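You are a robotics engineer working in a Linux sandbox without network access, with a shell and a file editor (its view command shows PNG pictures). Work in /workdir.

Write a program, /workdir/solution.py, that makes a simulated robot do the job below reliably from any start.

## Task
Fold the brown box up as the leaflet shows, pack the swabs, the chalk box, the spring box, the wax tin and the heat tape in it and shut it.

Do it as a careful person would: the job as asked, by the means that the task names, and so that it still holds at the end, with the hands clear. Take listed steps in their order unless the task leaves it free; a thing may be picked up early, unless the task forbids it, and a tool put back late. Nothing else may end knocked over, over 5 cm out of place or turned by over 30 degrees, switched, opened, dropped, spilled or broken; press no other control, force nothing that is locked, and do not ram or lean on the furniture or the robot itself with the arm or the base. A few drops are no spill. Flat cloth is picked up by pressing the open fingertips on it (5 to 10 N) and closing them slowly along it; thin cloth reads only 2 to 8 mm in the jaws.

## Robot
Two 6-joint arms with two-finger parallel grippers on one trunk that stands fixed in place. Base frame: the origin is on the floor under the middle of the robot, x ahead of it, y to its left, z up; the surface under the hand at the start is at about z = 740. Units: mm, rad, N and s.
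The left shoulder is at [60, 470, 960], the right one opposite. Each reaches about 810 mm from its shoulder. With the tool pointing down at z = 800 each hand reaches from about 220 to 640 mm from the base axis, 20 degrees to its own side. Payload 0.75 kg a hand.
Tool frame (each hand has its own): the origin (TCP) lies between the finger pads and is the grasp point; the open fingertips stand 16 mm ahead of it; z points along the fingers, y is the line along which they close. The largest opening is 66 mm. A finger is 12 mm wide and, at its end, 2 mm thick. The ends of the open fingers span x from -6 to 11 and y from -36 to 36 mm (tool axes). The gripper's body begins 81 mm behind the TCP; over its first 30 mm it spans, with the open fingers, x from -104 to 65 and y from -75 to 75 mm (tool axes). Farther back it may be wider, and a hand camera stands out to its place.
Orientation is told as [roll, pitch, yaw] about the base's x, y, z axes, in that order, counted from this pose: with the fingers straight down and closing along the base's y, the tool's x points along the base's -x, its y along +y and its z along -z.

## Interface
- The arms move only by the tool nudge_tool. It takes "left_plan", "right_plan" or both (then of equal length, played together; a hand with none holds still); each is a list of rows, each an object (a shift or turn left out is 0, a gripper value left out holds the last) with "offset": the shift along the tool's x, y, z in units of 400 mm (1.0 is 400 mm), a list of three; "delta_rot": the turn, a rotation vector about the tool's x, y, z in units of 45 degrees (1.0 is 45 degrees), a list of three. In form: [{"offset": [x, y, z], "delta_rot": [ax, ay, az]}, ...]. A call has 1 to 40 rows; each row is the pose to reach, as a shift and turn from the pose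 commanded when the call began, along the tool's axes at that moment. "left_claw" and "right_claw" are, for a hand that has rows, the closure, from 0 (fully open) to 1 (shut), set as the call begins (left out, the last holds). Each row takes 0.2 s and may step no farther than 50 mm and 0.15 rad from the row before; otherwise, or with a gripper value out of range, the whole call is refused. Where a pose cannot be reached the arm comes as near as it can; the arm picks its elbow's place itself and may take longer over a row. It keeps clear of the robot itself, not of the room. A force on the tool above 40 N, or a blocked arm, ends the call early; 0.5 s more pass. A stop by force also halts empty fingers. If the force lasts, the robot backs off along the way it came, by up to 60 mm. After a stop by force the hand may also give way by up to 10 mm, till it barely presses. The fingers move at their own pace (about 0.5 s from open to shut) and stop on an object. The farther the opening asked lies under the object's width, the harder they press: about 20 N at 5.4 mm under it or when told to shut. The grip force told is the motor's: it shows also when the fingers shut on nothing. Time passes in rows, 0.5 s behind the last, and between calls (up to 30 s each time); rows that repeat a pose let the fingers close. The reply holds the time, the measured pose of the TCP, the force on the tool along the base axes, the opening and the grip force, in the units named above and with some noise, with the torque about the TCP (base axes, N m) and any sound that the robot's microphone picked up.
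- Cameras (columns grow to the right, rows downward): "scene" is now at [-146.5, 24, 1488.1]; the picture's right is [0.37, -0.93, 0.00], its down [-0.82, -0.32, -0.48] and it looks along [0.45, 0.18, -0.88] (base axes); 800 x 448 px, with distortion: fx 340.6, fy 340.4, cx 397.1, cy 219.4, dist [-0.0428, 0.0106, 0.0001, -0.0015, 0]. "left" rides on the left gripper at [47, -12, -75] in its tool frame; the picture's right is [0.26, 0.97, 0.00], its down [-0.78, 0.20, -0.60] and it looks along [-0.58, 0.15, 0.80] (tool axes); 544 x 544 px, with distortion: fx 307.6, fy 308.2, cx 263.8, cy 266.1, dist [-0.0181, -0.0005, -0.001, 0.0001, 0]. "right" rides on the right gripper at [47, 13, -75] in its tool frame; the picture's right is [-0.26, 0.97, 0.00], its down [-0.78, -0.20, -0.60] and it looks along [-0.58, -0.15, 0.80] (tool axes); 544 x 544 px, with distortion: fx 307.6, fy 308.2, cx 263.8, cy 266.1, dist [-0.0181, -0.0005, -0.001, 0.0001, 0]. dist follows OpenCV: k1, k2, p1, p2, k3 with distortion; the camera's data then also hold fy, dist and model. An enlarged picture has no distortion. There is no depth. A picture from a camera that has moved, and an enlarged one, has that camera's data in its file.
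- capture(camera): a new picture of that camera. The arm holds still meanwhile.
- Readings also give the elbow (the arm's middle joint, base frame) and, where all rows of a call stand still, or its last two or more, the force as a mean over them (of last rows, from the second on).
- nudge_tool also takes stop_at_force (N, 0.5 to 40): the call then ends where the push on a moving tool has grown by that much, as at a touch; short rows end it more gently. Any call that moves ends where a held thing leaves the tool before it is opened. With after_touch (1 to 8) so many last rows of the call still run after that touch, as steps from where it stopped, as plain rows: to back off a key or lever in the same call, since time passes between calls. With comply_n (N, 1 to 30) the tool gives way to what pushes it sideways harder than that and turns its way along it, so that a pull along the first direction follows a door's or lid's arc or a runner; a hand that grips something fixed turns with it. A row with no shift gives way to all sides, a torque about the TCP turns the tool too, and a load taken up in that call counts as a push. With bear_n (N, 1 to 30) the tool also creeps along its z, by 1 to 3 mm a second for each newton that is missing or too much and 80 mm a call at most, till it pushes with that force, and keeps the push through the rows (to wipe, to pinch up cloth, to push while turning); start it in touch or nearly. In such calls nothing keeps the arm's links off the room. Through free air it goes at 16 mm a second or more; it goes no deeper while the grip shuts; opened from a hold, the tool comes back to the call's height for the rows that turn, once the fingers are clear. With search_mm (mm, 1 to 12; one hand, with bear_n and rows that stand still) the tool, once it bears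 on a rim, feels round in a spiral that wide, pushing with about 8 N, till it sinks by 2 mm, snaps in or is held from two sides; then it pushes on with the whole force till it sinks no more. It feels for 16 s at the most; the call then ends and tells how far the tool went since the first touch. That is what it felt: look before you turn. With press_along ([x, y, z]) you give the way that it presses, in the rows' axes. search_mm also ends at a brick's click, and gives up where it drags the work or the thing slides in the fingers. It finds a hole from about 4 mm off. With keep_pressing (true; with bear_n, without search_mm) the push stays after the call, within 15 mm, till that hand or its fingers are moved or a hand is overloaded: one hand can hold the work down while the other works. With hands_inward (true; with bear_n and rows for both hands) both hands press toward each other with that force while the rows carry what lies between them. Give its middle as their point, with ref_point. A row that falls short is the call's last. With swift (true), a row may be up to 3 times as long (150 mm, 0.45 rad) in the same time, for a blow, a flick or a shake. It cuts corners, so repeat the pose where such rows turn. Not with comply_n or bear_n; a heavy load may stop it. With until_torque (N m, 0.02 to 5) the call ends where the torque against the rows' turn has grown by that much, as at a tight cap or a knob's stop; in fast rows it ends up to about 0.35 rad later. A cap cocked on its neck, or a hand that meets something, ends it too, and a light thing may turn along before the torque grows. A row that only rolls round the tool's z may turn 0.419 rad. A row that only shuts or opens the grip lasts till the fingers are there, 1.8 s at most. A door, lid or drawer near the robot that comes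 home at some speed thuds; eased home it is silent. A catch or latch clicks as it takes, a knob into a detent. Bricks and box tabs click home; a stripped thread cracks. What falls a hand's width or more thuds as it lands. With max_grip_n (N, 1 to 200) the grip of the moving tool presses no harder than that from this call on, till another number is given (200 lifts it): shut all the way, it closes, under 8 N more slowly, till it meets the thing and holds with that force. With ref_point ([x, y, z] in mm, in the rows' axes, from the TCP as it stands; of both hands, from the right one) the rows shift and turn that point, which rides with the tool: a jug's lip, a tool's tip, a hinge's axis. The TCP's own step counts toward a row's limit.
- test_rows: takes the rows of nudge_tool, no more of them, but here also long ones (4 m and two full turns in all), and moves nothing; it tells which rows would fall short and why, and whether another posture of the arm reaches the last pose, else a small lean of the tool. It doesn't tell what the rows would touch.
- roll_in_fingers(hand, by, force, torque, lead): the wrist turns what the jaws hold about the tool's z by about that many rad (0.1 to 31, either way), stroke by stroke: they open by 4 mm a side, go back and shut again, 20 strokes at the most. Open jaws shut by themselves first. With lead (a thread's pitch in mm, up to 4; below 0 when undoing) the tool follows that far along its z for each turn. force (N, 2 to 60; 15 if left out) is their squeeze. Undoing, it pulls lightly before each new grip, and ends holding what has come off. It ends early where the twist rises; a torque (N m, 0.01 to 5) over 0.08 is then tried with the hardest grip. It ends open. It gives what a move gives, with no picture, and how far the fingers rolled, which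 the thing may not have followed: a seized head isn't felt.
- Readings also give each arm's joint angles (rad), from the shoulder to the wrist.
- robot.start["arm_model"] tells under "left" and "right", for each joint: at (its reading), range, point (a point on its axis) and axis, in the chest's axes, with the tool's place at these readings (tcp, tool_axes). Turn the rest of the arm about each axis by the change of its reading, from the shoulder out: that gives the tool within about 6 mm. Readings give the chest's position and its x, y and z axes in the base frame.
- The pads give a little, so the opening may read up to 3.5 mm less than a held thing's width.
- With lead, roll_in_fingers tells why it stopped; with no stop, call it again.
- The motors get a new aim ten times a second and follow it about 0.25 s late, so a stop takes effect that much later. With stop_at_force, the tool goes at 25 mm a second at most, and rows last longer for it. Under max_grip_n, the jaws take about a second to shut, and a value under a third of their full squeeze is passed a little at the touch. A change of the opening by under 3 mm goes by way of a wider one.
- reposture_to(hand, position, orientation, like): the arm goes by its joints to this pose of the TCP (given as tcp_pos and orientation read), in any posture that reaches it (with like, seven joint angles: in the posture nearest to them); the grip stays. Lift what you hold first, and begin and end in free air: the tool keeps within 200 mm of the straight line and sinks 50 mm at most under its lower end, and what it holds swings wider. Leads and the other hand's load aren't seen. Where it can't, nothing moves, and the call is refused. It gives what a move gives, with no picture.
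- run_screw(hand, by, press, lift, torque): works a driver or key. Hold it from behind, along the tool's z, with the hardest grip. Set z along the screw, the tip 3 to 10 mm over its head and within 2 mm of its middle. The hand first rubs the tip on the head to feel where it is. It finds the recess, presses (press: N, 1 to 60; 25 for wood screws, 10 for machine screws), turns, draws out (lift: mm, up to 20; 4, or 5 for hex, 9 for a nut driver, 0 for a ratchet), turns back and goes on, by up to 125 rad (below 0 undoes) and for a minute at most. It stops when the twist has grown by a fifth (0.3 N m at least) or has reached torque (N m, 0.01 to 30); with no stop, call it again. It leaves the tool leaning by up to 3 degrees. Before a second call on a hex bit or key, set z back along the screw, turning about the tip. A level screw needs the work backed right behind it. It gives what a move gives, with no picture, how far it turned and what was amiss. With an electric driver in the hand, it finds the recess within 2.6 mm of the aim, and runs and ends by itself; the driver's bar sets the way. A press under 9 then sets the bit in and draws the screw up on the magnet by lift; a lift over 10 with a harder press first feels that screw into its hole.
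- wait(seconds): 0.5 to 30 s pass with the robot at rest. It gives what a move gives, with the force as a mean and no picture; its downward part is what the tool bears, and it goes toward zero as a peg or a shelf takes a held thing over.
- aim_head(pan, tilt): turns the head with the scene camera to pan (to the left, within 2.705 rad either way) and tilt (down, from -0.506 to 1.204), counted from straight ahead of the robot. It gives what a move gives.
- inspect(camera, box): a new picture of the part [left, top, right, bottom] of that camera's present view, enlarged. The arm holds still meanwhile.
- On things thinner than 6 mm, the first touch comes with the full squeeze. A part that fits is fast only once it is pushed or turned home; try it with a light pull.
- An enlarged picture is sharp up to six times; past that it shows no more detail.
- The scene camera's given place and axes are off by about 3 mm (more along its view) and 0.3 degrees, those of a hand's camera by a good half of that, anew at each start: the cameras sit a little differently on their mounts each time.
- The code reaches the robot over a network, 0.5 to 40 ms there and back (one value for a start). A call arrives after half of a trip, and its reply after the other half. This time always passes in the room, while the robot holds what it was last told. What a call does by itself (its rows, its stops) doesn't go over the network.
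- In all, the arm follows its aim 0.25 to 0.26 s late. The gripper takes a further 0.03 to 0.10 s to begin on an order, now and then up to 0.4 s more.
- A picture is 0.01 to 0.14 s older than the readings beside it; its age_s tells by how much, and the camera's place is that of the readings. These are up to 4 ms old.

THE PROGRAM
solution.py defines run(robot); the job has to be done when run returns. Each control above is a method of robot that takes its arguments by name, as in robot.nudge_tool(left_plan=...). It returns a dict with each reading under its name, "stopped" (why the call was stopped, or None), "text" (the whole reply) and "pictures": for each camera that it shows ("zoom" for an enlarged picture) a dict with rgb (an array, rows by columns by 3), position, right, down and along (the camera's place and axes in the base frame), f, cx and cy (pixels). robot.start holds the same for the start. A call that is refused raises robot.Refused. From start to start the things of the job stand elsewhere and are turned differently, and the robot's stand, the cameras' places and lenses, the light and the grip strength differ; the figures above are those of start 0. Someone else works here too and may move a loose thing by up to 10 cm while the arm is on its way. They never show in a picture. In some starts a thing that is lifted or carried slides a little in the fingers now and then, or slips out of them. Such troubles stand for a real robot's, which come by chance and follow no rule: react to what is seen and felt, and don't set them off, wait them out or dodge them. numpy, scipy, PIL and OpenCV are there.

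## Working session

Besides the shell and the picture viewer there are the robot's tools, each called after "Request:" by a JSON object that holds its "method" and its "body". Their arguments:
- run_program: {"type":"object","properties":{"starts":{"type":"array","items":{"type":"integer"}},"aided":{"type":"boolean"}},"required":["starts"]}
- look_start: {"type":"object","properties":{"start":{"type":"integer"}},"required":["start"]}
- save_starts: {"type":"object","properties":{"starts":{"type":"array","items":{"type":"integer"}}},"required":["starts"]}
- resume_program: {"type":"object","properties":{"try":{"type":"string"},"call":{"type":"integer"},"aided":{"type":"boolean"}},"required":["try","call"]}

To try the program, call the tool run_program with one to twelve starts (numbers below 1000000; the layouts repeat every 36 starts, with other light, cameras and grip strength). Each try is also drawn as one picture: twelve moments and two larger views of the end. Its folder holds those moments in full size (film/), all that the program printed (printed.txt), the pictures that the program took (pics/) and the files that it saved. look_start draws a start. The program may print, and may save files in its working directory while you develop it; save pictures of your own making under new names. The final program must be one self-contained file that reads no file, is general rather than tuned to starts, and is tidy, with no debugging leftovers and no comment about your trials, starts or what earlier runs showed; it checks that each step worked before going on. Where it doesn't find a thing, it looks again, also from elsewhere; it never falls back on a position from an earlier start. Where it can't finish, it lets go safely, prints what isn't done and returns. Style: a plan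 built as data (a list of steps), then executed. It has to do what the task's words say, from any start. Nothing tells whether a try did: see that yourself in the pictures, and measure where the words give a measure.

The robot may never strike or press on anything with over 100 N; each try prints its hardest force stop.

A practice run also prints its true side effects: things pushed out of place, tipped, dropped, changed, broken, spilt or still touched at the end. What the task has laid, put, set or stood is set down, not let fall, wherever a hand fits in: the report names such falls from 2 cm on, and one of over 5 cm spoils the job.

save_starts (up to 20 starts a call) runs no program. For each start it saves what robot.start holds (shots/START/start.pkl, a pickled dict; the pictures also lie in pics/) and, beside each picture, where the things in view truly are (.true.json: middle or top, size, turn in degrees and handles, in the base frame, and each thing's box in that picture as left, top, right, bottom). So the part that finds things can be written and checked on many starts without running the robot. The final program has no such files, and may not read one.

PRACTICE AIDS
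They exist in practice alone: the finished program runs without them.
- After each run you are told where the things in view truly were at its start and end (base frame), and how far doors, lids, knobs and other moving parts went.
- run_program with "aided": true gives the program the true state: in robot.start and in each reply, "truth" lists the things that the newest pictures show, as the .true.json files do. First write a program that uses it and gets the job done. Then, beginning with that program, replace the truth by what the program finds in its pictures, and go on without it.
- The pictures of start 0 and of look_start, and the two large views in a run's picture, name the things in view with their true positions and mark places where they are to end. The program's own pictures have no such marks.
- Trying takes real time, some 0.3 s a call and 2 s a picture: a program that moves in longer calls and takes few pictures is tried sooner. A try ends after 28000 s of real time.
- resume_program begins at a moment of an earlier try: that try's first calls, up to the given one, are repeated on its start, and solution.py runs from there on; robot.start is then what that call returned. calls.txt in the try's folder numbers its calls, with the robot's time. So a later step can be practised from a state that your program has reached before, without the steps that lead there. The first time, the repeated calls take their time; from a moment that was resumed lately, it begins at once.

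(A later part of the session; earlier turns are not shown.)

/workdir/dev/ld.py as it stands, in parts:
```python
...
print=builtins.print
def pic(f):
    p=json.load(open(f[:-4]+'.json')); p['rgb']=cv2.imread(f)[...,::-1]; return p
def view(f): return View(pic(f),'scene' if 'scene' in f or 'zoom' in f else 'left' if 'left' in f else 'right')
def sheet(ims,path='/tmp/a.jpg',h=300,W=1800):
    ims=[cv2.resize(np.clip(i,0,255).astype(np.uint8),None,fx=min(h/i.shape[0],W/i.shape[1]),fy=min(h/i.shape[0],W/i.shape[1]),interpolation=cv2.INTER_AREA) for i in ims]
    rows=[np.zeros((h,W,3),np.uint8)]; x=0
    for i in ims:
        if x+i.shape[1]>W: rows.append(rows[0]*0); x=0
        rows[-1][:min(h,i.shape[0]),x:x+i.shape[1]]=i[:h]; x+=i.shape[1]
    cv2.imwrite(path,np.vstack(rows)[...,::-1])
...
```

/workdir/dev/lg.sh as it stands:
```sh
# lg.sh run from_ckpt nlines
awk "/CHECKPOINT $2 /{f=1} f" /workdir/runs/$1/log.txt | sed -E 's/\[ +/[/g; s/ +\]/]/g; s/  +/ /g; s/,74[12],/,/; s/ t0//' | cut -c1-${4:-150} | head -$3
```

```bash
cd /workdir; sh dev/lg.sh 074_start6 c12 150 | grep -v "park+\|draw_back" | sed -n '7,200p' | awk '/CHECKPOINT c15/{print; exit} {print}'
```

```text
312 540 track [384.3 -46.7 -0.1] fw=41/41 wt=23/10 iw=-9/4 [270 10] [15 3] | B387,-43,0 
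313 542 roll_front+7 l e [-0.1 0.7 -0.3] z49.3 w 49.9 F [-6 5 4] B387,-43,0 
314 546 roll_front+8 l e [-0.9 0.5 -1.3] z80.4 w 49.3 F [-10 13 3] B387,-43,0 FW=90 WT=19 IW=8 fF=90
315 548 roll_front+10 l e [-0.2 -0.1 -0.7] z48.3 w 49.7 F [-8 13 7] B387,-43,0 WT=82 IW=15 nF=92 fF=93
316 551 roll_front+12 l e [-3.9 -3.2 -2.7] z11.6 w 50.8 F [-3 0 8] B387,-43,0 WT=98 IW=58 nF=91 fF=91
317 552 roll_front+16 l e [-6.1 -0.9 0.2] z13.2 w 21.4 F [-13 16 7] B385,-40,0 FW=89 WT=93 IW=67 fF=90
318 554 roll_front+16 l e [-2.2 2.7 1.6] z14.6 w 10.6 F [5 -6 -1] B387,-41,-1 WT=70 IW=107
319 556 roll_front+16 l e [-2. 3.3 0.6] z13.6 w 8.3 F [-14 18 8] B388,-42,-1 FW=90 WT=72
320 556 roll_front+20 l e [-2. 3. 0.6] z13.6 w 8.3 F [-4 6 13] B388,-42,-1 
CHECKPOINT c13 320 556 B388,-42,-1 nS=90 FW=90 WT=72 IW=108 nF=90 fF=90 nB=90 fB=90
321 558 lift_off+1 r e [-2.6 -2.1 -7.1] z92.9 w 35.6 F [1 1 -8] B388,-45,-1 fS=90
322 562 seat_tabs+8 r e [-0.4 -0.2 -0.6] z99.4 w 0.0 F [-4 -9 0] B389,-45,-1 
323 564 hover+3 r e [-0.4 -0.2 -0.2] z79.8 w 0.0 F [-3 -14 1] B389,-45,-1 
325 564 track [388.7 -45.3 -1.2] [162 6] [43 2] | B389,-45,-1 
326 566 seat_tabs+10 r e [-0.6 1.6 0.5] z58.5 w 0.0 F [-4 -14 3] B389,-45,-1 
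327 566 seat_tabs+10 r e [-0.1 1.1 0.3] z58.3 w 0.0 F [-1 -7 2] B389,-45,-1 
328 568 seat_tabs+10 r e [-0.4 -0.3 0.6] z53.6 w 0.0 F [2 7 22] B389,-45,-1 
!! 329 None ['heard: click, click']
329 569 seat_tabs+11 l e [-0.6 -0.2 -0.4] z12.6 w 9.2 F [-1 1 5] B389,-45,-1 WT=84 IW=97
330 570 seat_tabs+12 l e [-0.4 -0.2 -1.7] z11.3 w 66.1 F [-3 4 2] B389,-45,-1 WT=86 IW=93
!! 331 None ['right hand out of reach, approached as far as the arm can: row 3 (row 3: the arm would meet the other arm; short by 12.0 mm and 0.017 ra
331 571 lift_off+1 r e [0. 0. 0.] z72.9 w 0.0 F [5 15 -6] B388,-49,-1 
Could not press its tabs into the slots: a move ended early: out of reach.
!! 333 None ['right hand out of reach, approached as far as the arm can: row 1 (row 1: the arm would meet the other arm; short by 13.0 mm and 0.017 ra
!! 334 None ['left hand out of reach, approached as far as the arm can: row 1 (row 1: the arm would meet the other arm; short by 5.0 mm and 0.017 rad)
341 586 track [386.1 -48.9 -0.6] [356 11] | B388,-49,-1 
342 589 lift_off+1 r e [0.4 -0.2 -0.6] z99.4 w 0.0 F [1 1 4] B388,-49,-1 
343 592 seat_tabs+8 r e [0. -0.4 -0.8] z99.2 w 0.0 F [-2 -8 2] B388,-49,-1 
344 594 hover+3 r e [0.4 1.2 0.5] z80.5 w 0.0 F [-3 -16 1] B388,-49,-1 
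346 594 track [388.2 -48. -0.6] [184 18] [74 3] | B388,-49,-1 
347 596 seat_tabs+10 r e [-0.3 0.5 -0.3] z57.7 w 0.0 F [-2 -4 3] B388,-49,-1 
348 598 seat_tabs+10 r e [-0.6 -0.8 -0.5] z52.5 w 0.0 F [0 4 20] B388,-49,-1 
349 599 seat_tabs+11 l e [-3.5 1.3 -0.6] z304.7 w 54.4 F [-1 -1 -1] B388,-49,-1 
350 600 seat_tabs+12 l e [-3. 1. -0.6] z304.7 w 66.1 F [4 0 2] B388,-49,-1 
351 602 lift_off+1 r e [-0.2 -2.6 -8.9] z91.1 w 0.0 F [1 2 -6] B387,-53,0 
352 604 seat_tabs+14 r e [-0.5 1.6 1.1] z101.1 w 0.0 F [4 12 -4] B387,-53,0 
353 607 lift_off+1 l e [0.6 1.2 -0.6] z99.4 w 66.1 F [2 0 6] B387,-53,0 
CHECKPOINT c14 353 607 B387,-53,0 nS=90 FW=89 WT=88 IW=91 nF=90 nB=90
354 610 hover+3 l e [-0.4 -0.2 0.6] z85.6 w 40.0 F [-10 14 2] B387,-53,0 
356 610 track [382.7 -55. 0.1] [192 15] [51 4] | B387,-53,0 
357 614 hold_front+10 l e [-0.3 0.9 -0.5] z6.5 w 40.0 F [-4 5 4] B387,-53,0 
358 615 hold_front+10 l e [-0.4 0.3 0.2] z2.2 w 39.4 F [3 -2 21] B387,-53,0 
359 616 hold_front+10 l e [0.1 0. 0.] z2.2 w 39.4 F [2 -2 21] B387,-53,0 
360 622 hold_front+11 l e [-1.1 -2.8 0.] z2.3 w 13.0 F [4 -4 19] B386,-52,0 
Could not fold up the back wall: the front wall is not between the jaws.
369 638 track [384.5 -54.8 0.2] bw=-1/-0 l=1/-0 f=1/0 [350 15] | B386,-55,0 
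370 642 hover+3 l e [0.6 -0.4 0.6] z85.6 w 40.0 F [-9 13 2] B386,-55,0 
372 642 track [382.5 -56.9 0.3] [330 9] [51 6] | B386,-55,0 
373 646 hold_front+10 l e [0. 0.1 -0.1] z6.9 w 40.0 F [-1 0 4] B386,-55,0 
374 647 hold_front+10 l e [-0.8 1.2 0.4] z2.4 w 39.8 F [-7 10 22] B386,-55,0 
375 648 hold_front+10 l e [0. -0.1 -0.] z2.4 w 39.8 F [0 1 20] B386,-55,0 
376 654 hold_front+11 l e [-1.1 -1.7 -0.1] z2.4 w 15.8 F [1 -2 21] B385,-51,0 
Could not fold up the back wall: the front wall is not between the jaws.
385 668 track [385.7 -68.9 0.1] bw=-1/0 l=1/-0 f=0/0 [345 16] | B387,-69,0 
386 672 hover+3 l e [-0.3 0.1 0.7] z85.7 w 40.0 F [-10 13 1] B387,-69,0 
388 672 track [383.4 -71.2 0.3] [328 8] [53 4] | B387,-69,0 
389 676 hold_front+10 l e [0.9 0.3 0.6] z7.6 w 40.0 F [1 0 4] B387,-69,0 
390 677 hold_front+10 l e [-0.2 1.3 0.2] z2.2 w 39.6 F [-8 13 22] B387,-69,0 
391 678 hold_front+10 l e [0. -0. -0.1] z2.2 w 39.8 F [6 -8 21] B387,-69,0 
392 684 hold_front+11 l e [-1.6 -2.4 0.1] z2.3 w 15.7 F [2 -4 19] B386,-66,0 
Could not fold up the back wall: the front wall is not between the jaws.
401 698 track [386.3 -87.7 0.1] bw=-1/0 l=1/-0 f=1/0 [348 19] | B388,-88,0 
402 703 hover+3 l e [0.4 -0.3 0.] z85.0 w 40.0 F [-10 17 1] B388,-88,0 
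404 703 track [383.8 -89.9 0.2] [332 9] [53 4] | B388,-88,0 
405 706 hold_front+10 l e [0.3 0.4 -0.7] z6.3 w 40.0 F [1 -2 4] B388,-88,0 
406 708 hold_front+10 l e [-0.4 0.9 0.3] z2.3 w 39.4 F [4 -6 22] B388,-88,0 
407 709 hold_front+10 l e [0. 0. 0.] z2.3 w 39.4 F [0 0 21] B388,-88,0 
408 710 hold_front+11 l e [-1.5 -0.2 -0.] z2.3 w 8.6 F [3 -5 21] B387,-86,0 IW=96
409 712 hover+3 r e [1. -0.2 0.7] z80.7 w 66.1 F [2 -1 4] B387,-86,0 
411 712 track [384.9 -87.6 0.2] [298 9] [80 0] | B387,-86,0 
412 715 stroke+4 r e [-0.9 0. -0.6] z29.4 w 66.1 F [0 0 4] B387,-86,0 
413 716 stroke+5 r e [-0. -0.3 -0.4] z5.4 w 66.1 F [0 0 4] B387,-86,0 
414 718 stroke+5 r e [-2.2 -0.7 0.7] z1.5 w 66.1 F [-1 0 28] B387,-86,0 
415 719 stroke+6 r e [0. -0.7 0.] z1.5 w 61.6 F [5 -4 26] B387,-86,0 
416 721 stroke+9 r e [-0.3 -1.5 -0.5] z2.1 w 54.4 F [-2 -7 19] B387,-86,0 flap=36
418 724 stroke+11 r e [-0.6 -13.1 -2.1] z0.5 w 35.1 F [2 -7 -1] B387,-86,0 flap=28
419 726 stroke+12 r e [-0.5 0.1 0.5] z11.1 w 65.9 F [5 2 -6] B387,-86,0 flap=14
420 727 stroke+14 r e [-0.3 -0.6 -0.4] z54.6 w 65.9 F [7 1 -6] B387,-86,0 
422 727 track [385.2 -87.6 0.1] f=13/14 [291 10] [119 1] | B387,-86,0 
423 729 stroke+4 r e [-0.2 -0. 0.3] z30.3 w 65.9 F [2 0 4] B387,-86,0 
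424 731 stroke+5 r e [-0.2 -0.8 -0.3] z5.5 w 65.9 F [0 0 4] B387,-86,0 
425 732 stroke+5 r e [-2.2 -0.9 0.8] z1.6 w 65.9 F [0 -2 26] B387,-86,0 
426 734 stroke+6 r e [0.2 0.3 0.] z1.7 w 59.6 F [0 -4 24] B387,-86,0 
427 737 stroke+9 r e [-0.3 -0.7 -3.6] z-0.9 w 42.5 F [-1 -6 15] B387,-86,0 flap=82
429 740 stroke+11 r e [-1.1 -8.2 -0.6] z2.1 w 31.3 F [-2 -5 2] B387,-86,0 flap=78
430 741 stroke+12 r e [-0.2 -0. 0.4] z11.1 w 66.1 F [7 4 -6] B387,-86,0 flap=43
431 743 stroke+14 r e [0.4 0.6 -0.2] z54.8 w 66.1 F [9 2 -6] B387,-86,0 
433 743 track [385.7 -86.2 0.1] f=42/43 [291 8] [74 3] | B387,-86,0 
434 746 raise_back+8 r e [-1.5 0.8 -0.1] z64.1 w 0.0 F [-6 3 3] B387,-86,0 
435 748 raise_back+9 r e [-1.3 0.3 0.8] z14.9 w 0.0 F [-6 1 5] B387,-86,0 
436 750 raise_back+9 r e [0.7 -0.2 -1.2] z13.0 w 0.0 F [-3 0 3] B387,-86,0 
437 751 raise_back+10 r e [2.4 -1.7 1.8] z16.0 w 0.0 F [7 -6 -5] B387,-86,0 flap=50
438 756 raise_back+11 r e [3.2 0.5 3.] z242.7 w 0.0 F [-7 -7 0] B387,-86,0 lid=16 flap=52
440 762 raise_back+13 r e [1.1 0.6 -0.2] z118.9 w 0.0 F [1 -1 4] B387,-86,0 lid=2 flap=43
442 762 track [385.6 -84.6 -0.1] bw=32/nan l=4/2 f=43/43 [299 12] [20 1] | B387,-86,0 
CHECKPOINT c15 442 762 B387,-86,0 nS=90 fS=90 FW=90 WT=85 IW=96 nF=90 fF=90 lid=2 flap=43
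```

```bash
cd /workdir && grep -h "raise_back+\|CHECKPOINT c1[45]" runs/074_start2[23]/log.txt | cut -c1-130; sh dev/lg.sh 074_start22 c15 400 | grep -v "park+\|draw_back" | awk '/CHECKPOINT c20/{print; exit} {print}' | cut -c1-130; grep -h "raise_back+1[01]" runs/06*/printed.txt | cut -c1-140 | tail -4
```

```text
CHECKPOINT c14 378 624 B403,-19,741,1 t0 nS=89 fS=90 FW=89 WT=86 IW=93 nF=90 fF=90 nB=89
433 706 raise_back+8 r e [ 2.1 -0.7  0.3] z70.4 w 0.0 F [-4  1  3] B405,-42,741,1 t0 
434 708 raise_back+9 r e [-0.2  0.5 -0.7] z19.5 w 0.0 F [-7  1  5] B405,-42,741,1 t0 
435 710 raise_back+10 r e [1.4 1.8 1. ] z21.1 w 0.0 F [ 7 -4 -5] B405,-42,741,1 t0 flap=65
436 715 raise_back+11 r e [1.6 1.7 1.8] z236.9 w 0.0 F [-8 -7  1] B405,-42,741,1 t0 lid=16 flap=73
438 721 raise_back+13 r e [1.5 0.7 0.6] z122.2 w 0.0 F [2 0 4] B405,-42,741,1 t0 lid=2 flap=54
CHECKPOINT c15 440 721 B405,-42,741,1 t0 nS=89 fS=90 FW=90 WT=86 IW=94 nF=90 fF=90 lid=2 flap=54
CHECKPOINT c14 362 616 B388,-47,741,0 t0 nS=90 FW=89 WT=88 IW=91 nF=90 nB=90 fB=90
553 880 raise_back+8 r e [-0.1  4.4 -2.4] z62.8 w 0.0 F [-8  4  4] B397,-79,741,-1 t0 
554 882 raise_back+9 r e [-1.3  5.7 -1.7] z13.4 w 0.0 F [-7  2  4] B397,-79,741,-1 t0 
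555 883 raise_back+9 r e [ 0.4  5.1 -1.4] z13.8 w 0.0 F [-3  0 -3] B397,-79,741,-1 t0 
556 884 raise_back+9 r e [ 1.6  1.6 -2.2] z12.9 w 0.0 F [ 7 -4 -8] B397,-79,741,-1 t0 
557 886 raise_back+10 r e [ 2.6  0.1 -0.6] z14.6 w 0.0 F [ 5 -5 -5] B397,-79,741,-1 t0 flap=51
558 891 raise_back+11 r e [ 1.4 -0.1  3.3] z242.4 w 0.0 F [-8 -6  0] B398,-79,741,-1 t0 lid=14
560 897 raise_back+13 r e [ 2.6  2.4 -2.6] z117.0 w 0.0 F [0 0 4] B398,-79,741,-1 t0 lid=1 flap=44
CHECKPOINT c15 562 897 B398,-79,741,-1 t0 nS=90 fS=89 FW=90 WT=87 IW=94 nF=90 fF=90 flap=44
CHECKPOINT c15 440 721 B405,-42,1 nS=89 fS=90 FW=90 WT=86 IW=94 nF=90 fF=90 lid=2 flap=54
441 727 fold_in+12 r e [0.1 -0.8 0.9] z141.1 w 66.0 F [-16 2 2] B407,-42,2 
443 727 track [407.6 -44.5 1.3] bw=35/nan l=1/nan f=54/54 [245 8] [175 14] | B407,-42,2 
444 730 fold_in+14 r e [-0. 0. -0.1] z123.3 w 40.0 F [4 -1 3] B407,-42,2 
445 731 fold_in+15 r e [-0.2 -0. -0.5] z122.8 w 1.8 F [-1 0 4] B408,-42,2 fW=18
446 737 fold_in+17 r e [2.3 -2.2 -1.4] z126.7 w 2.3 F [12 0 -6] B409,-43,3 lid=-11 flap=-18 fW=143
448 746 fold_in+20 r e [1.1 -2.2 0.] z138.7 w 1.8 F [-11 -1 2] B408,-43,2 lid=-8 flap=-2 fW=84
449 748 fold_in+22 r e [1. -2.1 0.1] z138.8 w 29.9 F [-2 0 0] B408,-43,2 lid=-10
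450 751 fold_in+23 r e [-0.4 -0.3 -0.9] z218.9 w 29.9 F [1 0 -7] B408,-43,2 
452 751 track [408.3 -46.9 1.3] bw=30/nan l=-11/nan f=0/-2 fw=84/84 [238 5] [139 7] | B408,-43,2 
CHECKPOINT c16 452 751 B408,-43,2 nS=89 fS=90 FW=90 WT=86 IW=94 nF=90 fF=90 flap=-2 fW=84
453 756 fold_in+12 r e [1.7 -0.6 -0.3] z110.4 w 65.8 F [6 -4 -8] B408,-43,2 
455 756 track [407.8 -46.3 1.6] bw=28/nan l=-10/nan f=0/-2 [237 5] [162 26] | B408,-43,2 
456 758 fold_in+14 r e [1.2 -0.6 0.5] z81.7 w 39.8 F [0 -1 5] B408,-43,2 
457 759 fold_in+15 r e [0.7 -0.4 -0.1] z81.2 w 1.8 F [1 -2 4] B408,-43,2 nW=18
458 765 fold_in+17 r e [-2.1 -1.4 -0.5] z86.3 w 2.1 F [-6 0 3] B408,-43,2 lid=-13 flap=-21 nW=142
460 774 fold_in+20 r e [0.3 -1.2 -1.4] z97.8 w 1.8 F [6 -2 -9] B408,-43,2 flap=-5 nW=84
461 776 fold_in+22 r e [0.5 -1.2 -1.3] z97.8 w 29.9 F [0 -1 -2] B408,-43,2 
462 778 fold_in+23 r e [-1.7 1.6 -0.5] z159.5 w 29.9 F [0 2 -6] B408,-43,2 
464 778 track [408.3 -45.5 1.3] bw=31/nan l=-14/nan f=18/-5 nw=85/84 [224 16] [126 25] | B408,-43,2 
CHECKPOINT c17 464 778 B408,-43,2 nS=89 fS=90 FW=90 WT=86 IW=94 nF=90 fF=90 flap=-5 nW=84
465 783 fold_in+12 r e [0.3 2.1 0.3] z124.1 w 65.8 F [1 -3 4] B408,-43,2 
467 783 track [407.3 -46.8 1.5] bw=31/nan l=-14/-14 f=-4/-5 [233 7] [88 31] | B408,-43,2 
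468 786 fold_in+14 r e [-2.3 0.2 -1.1] z90.0 w 39.8 F [-7 -1 5] B408,-43,2 
469 786 fold_in+14 r e [2. -0.7 0.7] z91.8 w 39.8 F [-7 0 5] B408,-43,2 
470 787 fold_in+14 r e [1.1 -0.1 -0.8] z90.3 w 39.8 F [2 0 3] B408,-43,2 
471 789 fold_in+15 r e [1. -0.2 -0.7] z90.3 w 1.8 F [0 -1 4] B408,-43,2 lid=-10 flap=19
472 794 fold_in+17 r e [1.5 -2.6 2.6] z89.9 w 1.8 F [-5 -6 8] B408,-43,2 lid=2 flap=135
474 803 fold_in+20 r e [1.6 -1.9 0.3] z98.2 w 1.8 F [9 7 -5] B409,-43,2 lid=-6 flap=77
475 805 fold_in+22 r e [0.6 -3. -0.3] z97.6 w 29.9 F [-3 -3 0] B409,-43,2 
476 807 fold_in+23 r e [0.9 -1.2 -1.5] z180.2 w 29.9 F [7 3 -4] B409,-43,2 
478 807 track [408.2 -47.5 1.6] bw=23/nan l=-4/nan f=77/77 [202 11] [122 5] | B409,-43,2 
CHECKPOINT c18 478 807 B409,-43,2 nS=89 fS=90 FW=90 WT=86 IW=94 nF=90 fF=90 flap=77 nW=83
479 810 flatten_flap+13 r e [-0.2 -0.7 -0.7] z178.3 w 29.9 F [7 2 -2] B409,-43,2 
480 814 flatten_flap+14 r e [-0.1 -1. 0.5] z126.2 w 49.9 F [-4 4 4] B409,-43,2 
481 816 flatten_flap+15 r e [0.9 -0.6 0.6] z108.6 w 49.9 F [-1 -1 4] B409,-43,2 
482 818 flatten_flap+16 r e [3. -6.5 1.6] z88.4 w 49.9 F [-5 -4 6] B409,-43,2 lid=-8 flap=126
483 819 flatten_flap+17 r e [4.3 -6.8 1.2] z88.0 w 3.9 F [-4 -5 7] B409,-43,2 lid=-6 flap=172
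485 823 flatten_flap+19 r e [1.7 -1.4 0.] z86.9 w 49.7 F [-4 -1 4] B409,-43,2 flap=129
486 826 flatten_flap+20 r e [-0.8 1.3 0.2] z125.0 w 49.7 F [-1 3 -8] B409,-43,2 lid=-8 flap=98
488 826 track [408.8 -45.1 1.7] bw=21/nan l=-7/-8 f=98/98 [218 21] [79 19] | B409,-43,2 
CHECKPOINT c19 488 826 B409,-43,2 nS=89 fS=90 FW=90 WT=86 IW=94 nF=90 fF=90 lid=-8 flap=98
489 828 release_front+4 l e [1.5 -1.8 -0.1] z3.2 w 8.3 F [-11 12 5] B410,-44,2 
490 829 release_front+5 l e [3.5 -0.9 0.1] z3.5 w 40.0 F [-7 9 6] B411,-49,2 
491 831 lift_off+1 l e [1.2 0.9 -2.] z98.0 w 40.2 F [2 -3 -7] B411,-49,2 
CHECKPOINT c20 491 831 B411,-49,2 nS=89 fS=90 FW=89 WT=85 IW=94 nF=90 fF=90 lid=-8 flap=98
359 576 raise_back+10 r e [-0.4  2.3  0. ] z12.4 w 0.0 F [10 -5 -8] B397,-87,741,5 t0 
385 621 raise_back+10 r e [ 2.2 -0.2  2.2] z243.1 w 0.0 F [-9 -5  2] B399,-87,741,5 t0 lid=24 flap=48
```

View /workdir/runs/074_start22/film.png

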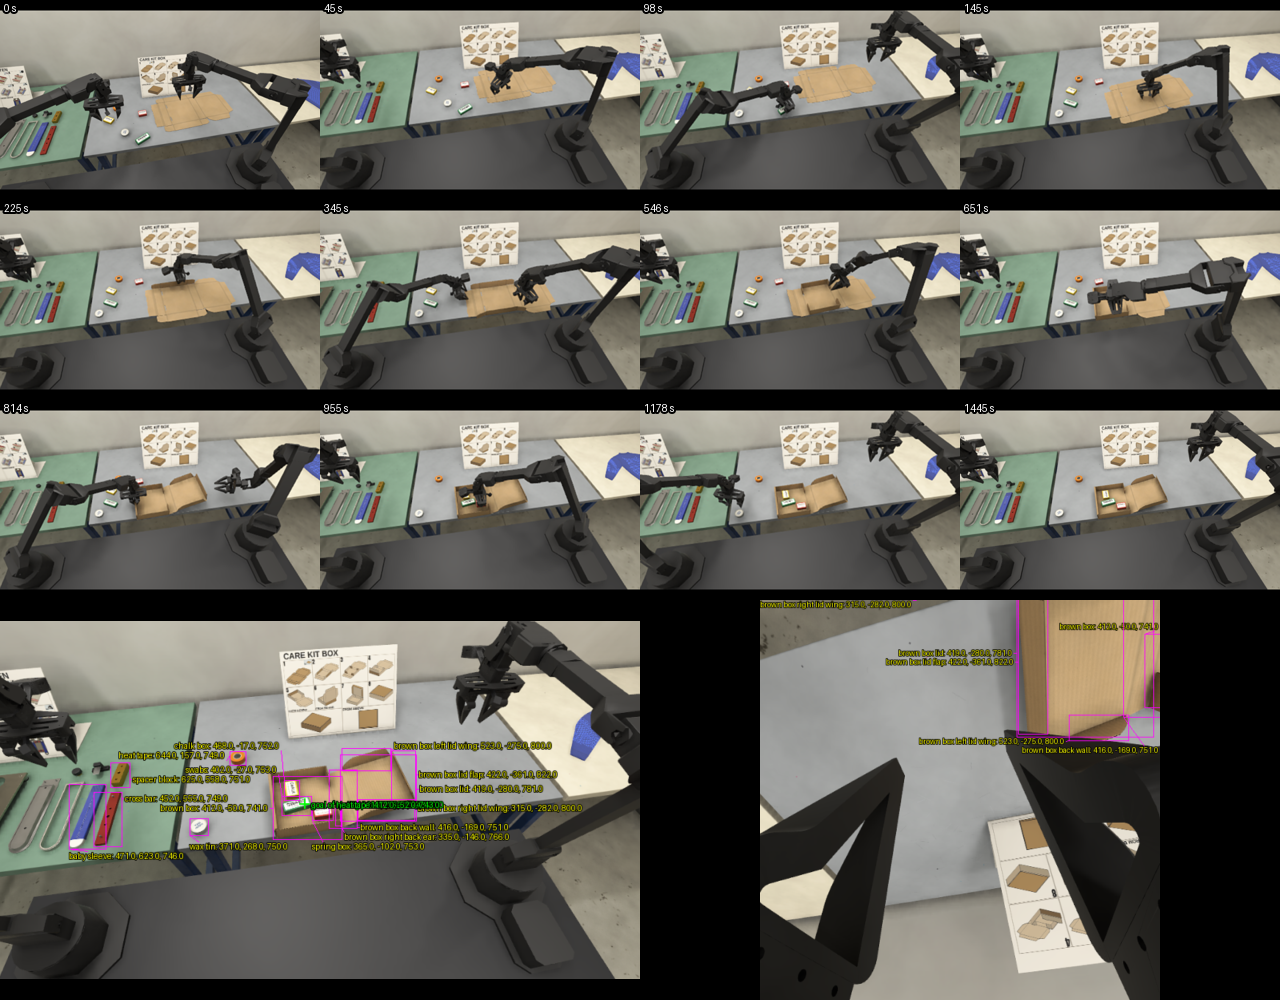

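```bash
cd /workdir && sh dev/lg.sh 074_start3 c11 130 | grep -v "park+\|draw_back\|pin+\|slide_box\|hover" | awk '/Could not press/{print; exit} {print}' | cut -c1-130; echo; sh dev/lg.sh 074_start23 c11 14 | grep -v "park+"| cut -c1-130;  sh dev/lg.sh 074_start23 c14 150 | grep "stroke+[69]\|track.* f=" | cut -c1-130 | sed -n 1,12p
```

```text
CHECKPOINT c11 229 418 B420,-213,0 nS=89 fS=88 nF=90 fF=89 fB=91
234 426 track [415. -205.7 0.8] [395 10] [131 4] | B418,-209,1 
235 428 stroke+4 r e [0.8 0.8 0.6] z30.6 w 66.1 F [-7 -10 4] B418,-209,1 
236 430 stroke+5 r e [-1.4 -0.4 -1.5] z4.3 w 66.1 F [2 3 4] B418,-209,1 
237 431 stroke+5 r e [-1.2 -0.2 -0.4] z5.4 w 66.1 F [10 14 -6] B418,-209,1 FW=-0
238 432 stroke+5 r e [-1.7 -2.1 0.9] z1.7 w 66.1 F [-7 -9 26] B418,-209,1 
239 433 stroke+6 r e [-0.1 2.3 0.2] z1.9 w 64.7 F [8 16 23] B418,-209,1 
240 436 stroke+9 r e [-2.3 -7. -9.6] z-6.7 w 28.8 F [2 4 16] B417,-217,1 WT=2 IW=10
242 440 stroke+11 r e [-2.3 -5.1 -8.3] z-5.4 w 28.0 F [0 0 -2] B417,-217,1 
243 442 stroke+12 r e [1.4 -0.4 -1.3] z9.6 w 66.1 F [-10 -9 4] B418,-224,1 
244 443 stroke+14 r e [0.7 -0.2 -2.4] z52.6 w 66.1 F [-10 -14 1] B418,-224,1 
246 443 track [414.6 -220.1 1.2] wt=9/2 [250 10] [122 2] | B418,-224,1 
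247 446 stroke+4 r e [-0.4 0.6 -2.] z28.0 w 66.1 F [2 3 3] B418,-224,1 
248 447 stroke+5 r e [-1.4 -0.2 -3.4] z2.4 w 66.1 F [-1 0 4] B418,-224,1 
249 448 stroke+5 r e [-0.1 -0.6 -3.5] z2.3 w 66.1 F [8 10 -7] B418,-224,1 
250 449 stroke+5 r e [-0.2 -0.8 -0.8] z5.0 w 66.1 F [7 9 -8] B418,-224,1 
251 451 stroke+5 r e [-1.3 -2.3 0.7] z1.5 w 66.1 F [6 7 25] B418,-224,1 
252 452 stroke+6 r e [-0.4 1.6 0.4] z1.9 w 63.6 F [10 18 20] B418,-224,1 
253 455 stroke+9 r e [-1.3 0.4 -2.5] z0.1 w 50.7 F [6 11 18] B418,-227,1 WT=9 IW=64
!! 255 stopped in row 2 (right hand): the held thing left the tool; the commanded pose is now the []
257 461 stroke+11 r e [-3.2 -5.4 -9.2] z-6.6 w 28.3 F [-1 0 1] B419,-244,2 WT=1 IW=30
258 463 stroke+12 r e [-2.7 -1. -6.] z4.6 w 66.1 F [-9 -8 3] B419,-248,2 
259 465 stroke+14 r e [-3. 0. -4.9] z50.1 w 66.1 F [-10 -14 2] B419,-248,2 
261 465 track [415.6 -246.1 1.8] wt=25/1 [240 3] [98 10] | B419,-248,2 
265 471 track [416.4 -243.8 1.9] [417 13] [78 9] | B419,-248,2 
271 480 track [382.7 -203.6 1.] [398 9] | B386,-205,1 
275 484 track [381.6 -203.6 1.] [396 8] [80 4] | B386,-205,1 
276 487 raise_front+11 l e [-0.6 0.4 0.4] z10.2 w 0.0 F [-6 6 6] B386,-205,1 
277 489 raise_front+12 l e [-7. -5.9 2.3] z12.1 w 0.0 F [-7 9 6] B386,-205,1 
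278 494 raise_front+13 l e [-10. -8.7 3.6] z85.6 w 0.0 F [-11 14 3] B386,-205,1 FW=2
280 498 raise_front+15 l e [0.4 -0.4 2.] z62.7 w 0.0 F [10 -12 -7] B386,-205,1 
282 498 track [381.1 -203.4 1.] fw=-2/2 wt=39/2 [347 4] [53 6] | B386,-205,1 
283 501 raise_front+18 l e [-0.4 -0.7 0.5] z101.2 w 0.0 F [8 -7 -6] B386,-205,1 
Could not fold up the front wall: the front wall does not stay up.
291 516 track [383. -203.3 0.9] fw=-0/nan wt=19/nan iw=14/nan [474 11] | B386,-205,1 
294 520 track [383.9 -202.6 0.9] [333 8] [132 4] | B386,-205,1 
297 526 track [383.6 -199.3 1.] [419 13] [87 8] | B386,-205,1 
303 535 track [382.2 -203.4 0.9] [398 8] [90 4] | B386,-205,1 
304 537 raise_front+11 l e [-0.8 1.2 -0.8] z13.6 w 0.0 F [-5 6 6] B386,-205,1 
305 538 raise_front+11 l e [0.6 -0.3 -0.4] z13.9 w 0.0 F [-7 8 5] B386,-205,1 
306 540 raise_front+12 l e [-6.8 -5.7 3.1] z17.4 w 0.0 F [-7 11 6] B387,-205,1 WT=3 IW=33
307 545 raise_front+13 l e [-2. -4.5 5.7] z85.2 w 0.0 F [-10 15 3] B387,-205,1 FW=79 WT=11 IW=53
309 550 raise_front+15 l e [1. -0.9 2.4] z65.7 w 0.0 F [11 -13 -5] B387,-205,1 FW=41 WT=4 IW=33
311 550 track [381.5 -201.6 0.9] fw=38/41 wt=25/4 [371 10] [42 5] | B387,-205,1 
312 552 raise_front+18 l e [0.8 -2. 0.7] z104.0 w 0.0 F [9 -6 -4] B387,-205,1 
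CHECKPOINT c12 312 552 B387,-205,1 nS=89 fS=88 FW=41 nF=90 fF=88 nB=90 fB=90
316 559 track [386.3 -45. 0.4] [346 26] | B390,-47,0 
320 562 track [378.2 -38.2 0.5] [341 24] | B382,-40,0 
323 564 track [378.2 -38.1 0.5] fw=35/38 wt=24/3 iw=13/32 [368 16] [0 24] | B382,-40,0 
324 566 roll_front+7 l e [0. 1.1 -0.6] z52.5 w 49.8 F [-6 5 4] B382,-40,0 
325 570 roll_front+8 l e [0.4 0.3 0.1] z75.2 w 49.3 F [-8 9 1] B382,-40,0 FW=90 WT=7 IW=41
326 572 roll_front+10 l e [-0.4 -2.7 0.7] z38.1 w 49.8 F [-5 9 5] B382,-40,0 WT=15 IW=105
327 574 roll_front+12 l e [-3.4 -2.9 -4.1] z10.2 w 51.5 F [-3 2 6] B382,-40,0 WT=21 IW=135
328 576 roll_front+16 l e [-5.8 3.3 -5.1] z7.9 w 19.3 F [-13 16 3] B380,-31,0 WT=31 IW=132
329 578 roll_front+16 l e [-4. 3.8 -4.] z9.0 w 16.0 F [7 -10 -6] B381,-32,0 WT=38 IW=130
330 579 roll_front+16 l e [-1.7 6.8 -5.2] z7.8 w 8.7 F [-12 18 2] B382,-33,0 WT=55 IW=123
331 580 roll_front+20 l e [-1.5 6.9 -5.2] z7.8 w 8.4 F [-8 12 7] B383,-33,0 WT=58 IW=121
CHECKPOINT c13 331 580 B383,-33,0 nS=90 FW=91 WT=58 IW=121 nF=90 fF=90 nB=90 fB=90
332 582 lift_off+1 r e [-2.7 -2. -9.6] z90.4 w 36.1 F [0 0 -7] B382,-36,-1 fS=90
333 585 seat_tabs+8 r e [-0.4 1.7 0.2] z100.2 w 0.0 F [-3 -10 3] B382,-36,-1 
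336 587 track [378.2 -34.8 -0.5] [229 15] [35 6] | B382,-37,-1 
337 589 seat_tabs+10 r e [-0.5 1.9 1.5] z59.5 w 0.0 F [-4 -18 2] B382,-37,-1 
338 590 seat_tabs+10 r e [-0.4 3.2 -0.4] z57.6 w 0.0 F [-4 -19 2] B382,-37,-1 
339 591 seat_tabs+10 r e [-0.7 1.8 0.9] z58.9 w 0.0 F [6 22 -5] B382,-37,-1 
340 593 seat_tabs+10 r e [-1.3 -0.2 0.7] z53.7 w 0.0 F [-4 -13 24] B382,-37,-1 WT=60 IW=120
341 594 seat_tabs+11 l e [-1.1 3.1 -5.5] z7.5 w 8.4 F [-4 4 5] B382,-37,-1 
342 595 seat_tabs+12 l e [-0.5 1. -5.2] z7.8 w 66.1 F [-2 3 -1] B382,-37,-1 IW=76
!! 343 None ['right hand out of reach, approached as far as the arm can: row 3 (row 3: the arm would meet the other arm; short by 
343 596 lift_off+1 r e [0. 0. 0.] z70.3 w 0.0 F [0 0 -7] B383,-39,1 FW=52 WT=33 fF=88
Could not press its tabs into the slots: a move ended early: out of reach.

CHECKPOINT c11 264 460 B415,-211,1 nS=89 fS=88 nF=91 fF=89 fB=91
267 467 hover+3 r e [-0.7 -1.1 -0.2] z79.8 w 65.9 F [-10 -12 2] B414,-207,1 
269 467 track [408.9 -208.9 0.6] [404 10] [127 2] | B414,-207,1 
270 470 stroke+4 r e [1.1 -0.6 -0.1] z29.9 w 65.9 F [-10 -12 4] B414,-207,1 
271 471 stroke+5 r e [0.6 0.1 -0.9] z4.9 w 65.9 F [2 3 4] B414,-207,1 
272 473 stroke+5 r e [0.1 -0.6 0.7] z1.5 w 65.5 F [-4 -3 22] B414,-207,1 
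273 474 stroke+6 r e [0.1 2. 0.2] z1.6 w 63.2 F [7 14 21] B414,-207,1 
!! 274 stopped in row 12 (right hand): the force on the tool passed its limit at 40 N (the readin []
274 478 stroke+9 r e [0. 0. 0.] z-0.3 w 48.4 F [-1 -2 2] B412,-217,1 WT=5 IW=8
Could not fold up the front wall: a move ended early: stopped in row 12 (right hand): the force on the tool passed its limit at 40
275 479 draw_back+4 r e [-0. -0.1 0.2] z18.9 w 48.8 F [-1 0 1] B412,-217,1 
276 481 draw_back+8 r e [0.6 -1.5 -2.8] z74.7 w 48.8 F [9 8 -7] B412,-219,1 
380 649 track [385.2 -65.3 -0.1] bw=-1/0 l=1/-0 f=0/0 [405 6] | B390,-63,0 
398 674 stroke+6 r e [0.3 -0.5 -0.1] z0.2 w 61.2 F [5 -3 23] B389,-59,0 
399 676 stroke+9 r e [-3.1 10.3 -4.9] z-3.5 w 28.9 F [0 0 8] B389,-59,0 
405 682 track [384. -62.1 -0.1] f=1/0 [347 8] [81 1] | B389,-59,0 
409 688 stroke+6 r e [-0. -0.6 -0.2] z0.2 w 61.2 F [3 -4 27] B389,-60,0 
410 690 stroke+9 r e [-3.7 9.2 -4.9] z-3.4 w 30.4 F [0 0 9] B389,-60,0 
416 696 track [383.9 -62.3 -0.2] f=1/0 [348 8] [82 0] | B389,-60,0 
420 702 stroke+6 r e [0.3 -0.8 -0.] z0.3 w 61.6 F [6 -3 23] B389,-60,0 
421 704 stroke+9 r e [-4.9 8.9 -5.3] z-3.8 w 27.7 F [-2 -1 9] B389,-60,0 
427 710 track [384.1 -62.4 -0.2] f=1/0 [348 8] [82 1] | B390,-60,0 
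431 716 stroke+6 r e [0.1 -0.6 0.1] z0.5 w 60.8 F [4 -4 25] B390,-60,0 
432 719 stroke+9 r e [-4. 9.8 -5.1] z-3.5 w 28.9 F [1 1 7] B389,-60,0 
```

```bash
cd /workdir && sh dev/lg.sh 074_start22 c20 120 | grep -v "park+\|draw_back" | awk '/CHECKPOINT c23/{print; exit} {print}' | cut -c1-110 | grep -v "hover\|take+1[456]"
```

```text
CHECKPOINT c20 491 831 B411,-49,2 nS=89 fS=90 FW=89 WT=85 IW=94 nF=90 fF=90 lid=-8 flap=98
494 840 take+8 l e [-0. -0.5 0.7] z85.6 w 66.0 F [11 -5 -4] B411,-49,2 
495 find swabs left [439.1 201.9 59.1] 6.40 ([435.0, 205.0, 750.0], -119.0, 0)
496 842 take+13 l e [-1. 0.6 -0.4] z11.1 w 49.9 F [0 1 4] B411,-49,2 
498 846 take+18 l e [-0.1 -0.9 0.1] z76.5 w 32.2 F [2 -1 -8] B411,-49,2 
501 848 track [409.5 -52.5 0.9] [252 25] [113 6] | B411,-49,2 
502 851 set_down+4 l e [-0.1 -0.2 0.3] z38.7 w 32.2 F [1 0 4] B411,-49,2 
503 852 set_down+5 l e [-1.4 -0.2 1.1] z14.0 w 32.2 F [-4 5 11] B412,-50,2 BW=22
504 854 set_down+7 l e [-0.5 0. -1.6] z11.4 w 43.0 F [9 -10 8] B411,-51,2 
505 856 set_down+9 l e [-0.2 -0.2 -0.1] z87.9 w 43.0 F [11 -14 -4] B411,-50,2 
506 find swabs left [403.3 -32.6 -81.6] 11.39 ([402.0, -27.0, 753.0], -80.0, 0)
CHECKPOINT c21 506 856 B411,-50,2 nS=89 fS=90 FW=89 WT=85 IW=94 nF=90 fF=90 nB=89 fB=89
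507 859 take+8 l e [-0.9 1.1 0.4] z81.8 w 66.0 F [1 -2 4] B411,-50,2 
508 find chalk box left [541.4 199.8 56.2] 3.27 ([537.0, 205.0, 749.0], -123.0, 0)
509 861 take+13 l e [0.4 -0.4 -1.] z10.9 w 55.9 F [2 -2 3] B411,-50,2 
511 864 take+18 l e [0.3 -0.3 -0.8] z76.1 w 38.9 F [1 -1 -7] B411,-50,2 
514 867 track [411.2 -53.3 1.] [229 27] [47 4] | B411,-50,2 
515 870 set_down+4 l e [-2.2 0.8 -2.4] z36.5 w 38.9 F [-6 9 3] B411,-50,2 
516 870 set_down+4 l e [-1.9 1.1 -3.] z35.9 w 38.9 F [-6 8 3] B411,-50,2 
517 871 set_down+4 l e [-0.8 1.1 -2.7] z36.2 w 38.9 F [-12 19 1] B411,-50,2 
518 873 set_down+5 l e [1.3 -0.5 -1.1] z12.3 w 38.9 F [-3 4 7] B411,-50,2 
519 874 set_down+7 l e [1.3 -1.2 -1.] z12.4 w 49.2 F [2 -5 6] B412,-50,2 
520 877 set_down+9 l e [0.9 1.7 -2.4] z82.4 w 48.8 F [12 -18 -5] B411,-49,2 
521 find chalk box left [468.4 -21.3 1.7] 2.64 ([467.0, -16.0, 752.0], -178.0, 0)
CHECKPOINT c22 521 877 B411,-49,2 nS=89 fS=90 FW=89 BW=22 WT=85 IW=94 nF=90 fF=90 fB=89
522 882 draw_nearer+8 l e [0.1 -1.1 -0.5] z74.1 w 65.8 F [1 -2 4] B411,-49,2 
523 find spring box left [594.3 12.1 -82.3] 3.85 ([594.0, 18.0, 750.0], -81.0, 0)
524 884 draw_nearer+11 l e [-0.2 0.6 -2.] z72.6 w 14.0 F [-5 4 2] B411,-49,2 
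525 886 draw_nearer+12 l e [0.9 -0.1 1.3] z28.3 w 14.0 F [-14 12 4] B411,-49,2 
526 887 draw_nearer+12 l e [-0. 0.8 -1.6] z25.4 w 14.0 F [-1 1 3] B411,-49,2 
527 888 draw_nearer+12 l e [-0.9 -1.5 -0.5] z26.5 w 14.0 F [-12 9 4] B411,-49,2 
528 890 draw_nearer+12 l e [-0.3 -1.5 1.7] z23.7 w 14.0 F [-3 3 11] B411,-49,2 
529 893 draw_nearer+13 l e [0.7 2.3 -0.] z23.7 w 14.0 F [8 -6 -2] B411,-49,2 
530 895 draw_nearer+15 l e [0.5 0.7 -1.] z87.3 w 14.0 F [10 -5 -7] B411,-49,2 
533 find spring box scene [560.3 115.8 -81.9] 6.65 ([557.0, 121.0, 750.0], -80.0, 0)
534 903 take+8 l e [-1.7 0.6 0.9] z82.3 w 65.8 F [-13 6 2] B411,-49,2 
535 find spring box left [559.4 115.7 -81.8] 4.87 ([557.0, 121.0, 750.0], -80.0, 0)
536 905 take+13 l e [0. -0.3 0.4] z12.3 w 55.9 F [-13 7 4] B411,-49,2 
538 909 take+18 l e [0.5 -1.4 1.3] z78.2 w 38.9 F [3 -2 -8] B411,-49,2 
541 912 track [410.8 -52.1 1.1] [195 16] [117 6] | B411,-49,2 
542 914 set_down+4 l e [0.1 -0.2 -0.] z38.9 w 38.9 F [1 -2 4] B411,-49,2 
543 916 set_down+5 l e [0.1 -1.3 2.1] z15.4 w 38.9 F [-6 10 9] B412,-50,2 
544 917 set_down+7 l e [0.4 -1.2 2.5] z15.9 w 48.8 F [-5 9 0] B412,-50,2 
545 920 set_down+9 l e [0.2 -1.4 0.4] z85.2 w 48.8 F [12 -18 -4] B412,-50,2 
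546 find spring box left False 40.61 ([364.0, -100.0, 753.0], -87.0, 0)
547 find spring box scene False 49.39 ([364.0, -100.0, 753.0], -87.0, 0)
550 find spring box scene False 45.90 ([364.0, -100.0, 753.0], -87.0, 0)
551 find spring box scene False 34.98 ([364.0, -100.0, 753.0], -87.0, 0)
552 928 survey+8 l e [-0.2 0.1 -2.1] z207.9 w 65.8 F [0 1 3] B412,-50,2 
553 find spring box left False -1.00 ([364.0, -100.0, 753.0], -87.0, 0)
554 930 survey+8 l e [-1.7 -0.2 -0.4] z209.6 w 65.8 F [-9 10 -3] B412,-50,2 
555 find spring box left False -1.00 ([364.0, -100.0, 753.0], -87.0, 0)
Could not pack the spring box: the left hand cannot reach [370. -20. 950.].
562 941 track [411.6 -54. 1.2] [272 29] | B412,-50,2 
563 944 take+8 r e [0.8 0.4 1.3] z87.3 w 65.8 F [-6 -10 2] B412,-50,2 
564 find spring box right [365. -101.8 -87.7] 4.16 ([364.0, -100.0, 753.0], -87.0, 0)
565 947 take+13 r e [1.1 1.5 0.9] z11.9 w 55.7 F [3 2 2] B412,-50,2 
566 948 take+13 r e [1.2 0.5 0.2] z11.2 w 55.7 F [1 1 3] B412,-50,2 
568 951 take+18 r e [1. -0.6 -0.4] z75.6 w 38.9 F [0 0 -8] B412,-50,2 
571 952 track [412.7 -53.1 1.2] [166 20] [51 1] | B412,-50,2 
572 955 set_down+4 r e [0.6 0.8 0.7] z38.7 w 38.9 F [0 0 3] B412,-50,2 
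573 956 set_down+5 r e [-0.1 -1. -1.6] z10.9 w 38.9 F [-2 -1 5] B412,-50,2 
574 958 set_down+7 r e [-0.2 -1. -1.5] z11.0 w 48.8 F [-3 -3 0] B412,-50,2 
575 960 set_down+9 r e [0.8 -0.3 -0.1] z88.9 w 48.8 F [2 1 -7] B412,-50,2 
576 find spring box right [365.8 -104.7 90.4] 3.91 ([365.0, -102.0, 753.0], -88.0, 0)
CHECKPOINT c23 576 960 B412,-50,2 nS=89 fS=90 FW=89 BW=22 WT=85 IW=94 nF=90 nB=89 fB=89
```

```bash
cd /workdir && cat > dev/pp.py <<'E'
"""pp.py run call call ... : sheet of the pictures taken at these calls"""
import sys,glob,re; sys.path.insert(0,'/workdir/dev')
from ld import *
def picfiles(run):
    L=[l for l in open(f'/workdir/runs/{run}/calls.txt') if re.match(r'\s*\d',l)]
    calls=[int(re.match(r'\s*(\d+)',l)[1]) for l in L if 'capture' in l or 'inspect' in l]
    fs=sorted(glob.glob(f'/workdir/runs/{run}/pics/*.png'),key=lambda f:int(os.path.basename(f).split('_')[0]))
    return dict(zip(calls[::-1],fs[::-1]))
if __name__=='__main__':
    P=picfiles(sys.argv[1]); sheet([pic(P[int(c)])['rgb'] for c in sys.argv[2:]],h=300,W=1500); print([P[int(c)][-14:] for c in sys.argv[2:]])
E
python3 dev/pp.py 074_start22 506 521 546 547
```

```text
['s/558_left.png', 's/574_left.png', 's/600_left.png', 's/601_zoom.png']
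```

View /tmp/a.jpg

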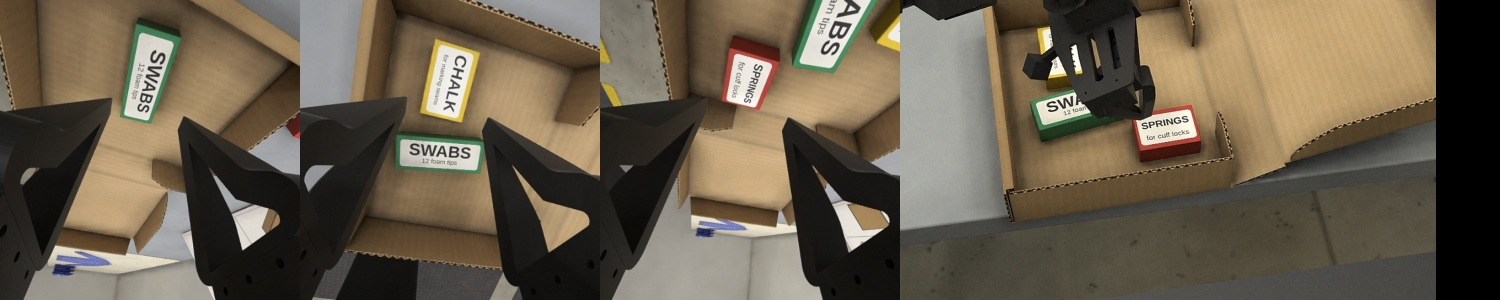

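```bash
cd /workdir && cat > /tmp/t.py <<'E'
import sys; sys.path.insert(0,'/workdir/dev')
from ld import *
ims=[]
for f in('600_left','601_zoom','558_left'):
    v=view(f'/workdir/runs/074_start22/pics/{f}.png'); hue=np.degrees(np.arctan2(v.green,v.warm)); sat=np.hypot(v.warm,v.green)
    im=v.rgb.copy(); im[(sat>.2)&(hue>-45)&(hue<-10)&(v.light>.25)]=(0,0,255); im[(sat>.2)&(hue>90)&(hue<150)&(v.light>.25)]=(255,0,255); ims.append(im)
    for x,y in {'600_left':[(282,85),(305,125),(200,150)],'601_zoom':[(402,228),(440,190),(300,250)],'558_left':[(290,50)]}[f]: print(f,'hue %.0f sat %.2f light %.2f'%(hue[y,x],sat[y,x],v.light[y,x]),v.rgb[y,x])
sheet(ims,h=400)
E
python3 /tmp/t.py
```

```text
600_left hue -16 sat 1.13 light 0.21 [76.  27.4 18.9]
600_left hue -172 sat 0.00 light 1.20 [234.4 231.  223.2]
600_left hue 5 sat 0.39 light 0.45 [105.2  86.8  64.9]
601_zoom hue -15 sat 1.18 light 0.20 [60.1 20.6 13.1]
601_zoom hue -17 sat 0.29 light 1.17 [222.2 176.6 161.1]
601_zoom hue 6 sat 0.48 light 0.80 [158.7 131.1  92.1]
558_left hue 49 sat 0.36 light 0.20 [32.8 40.  24.5]
```

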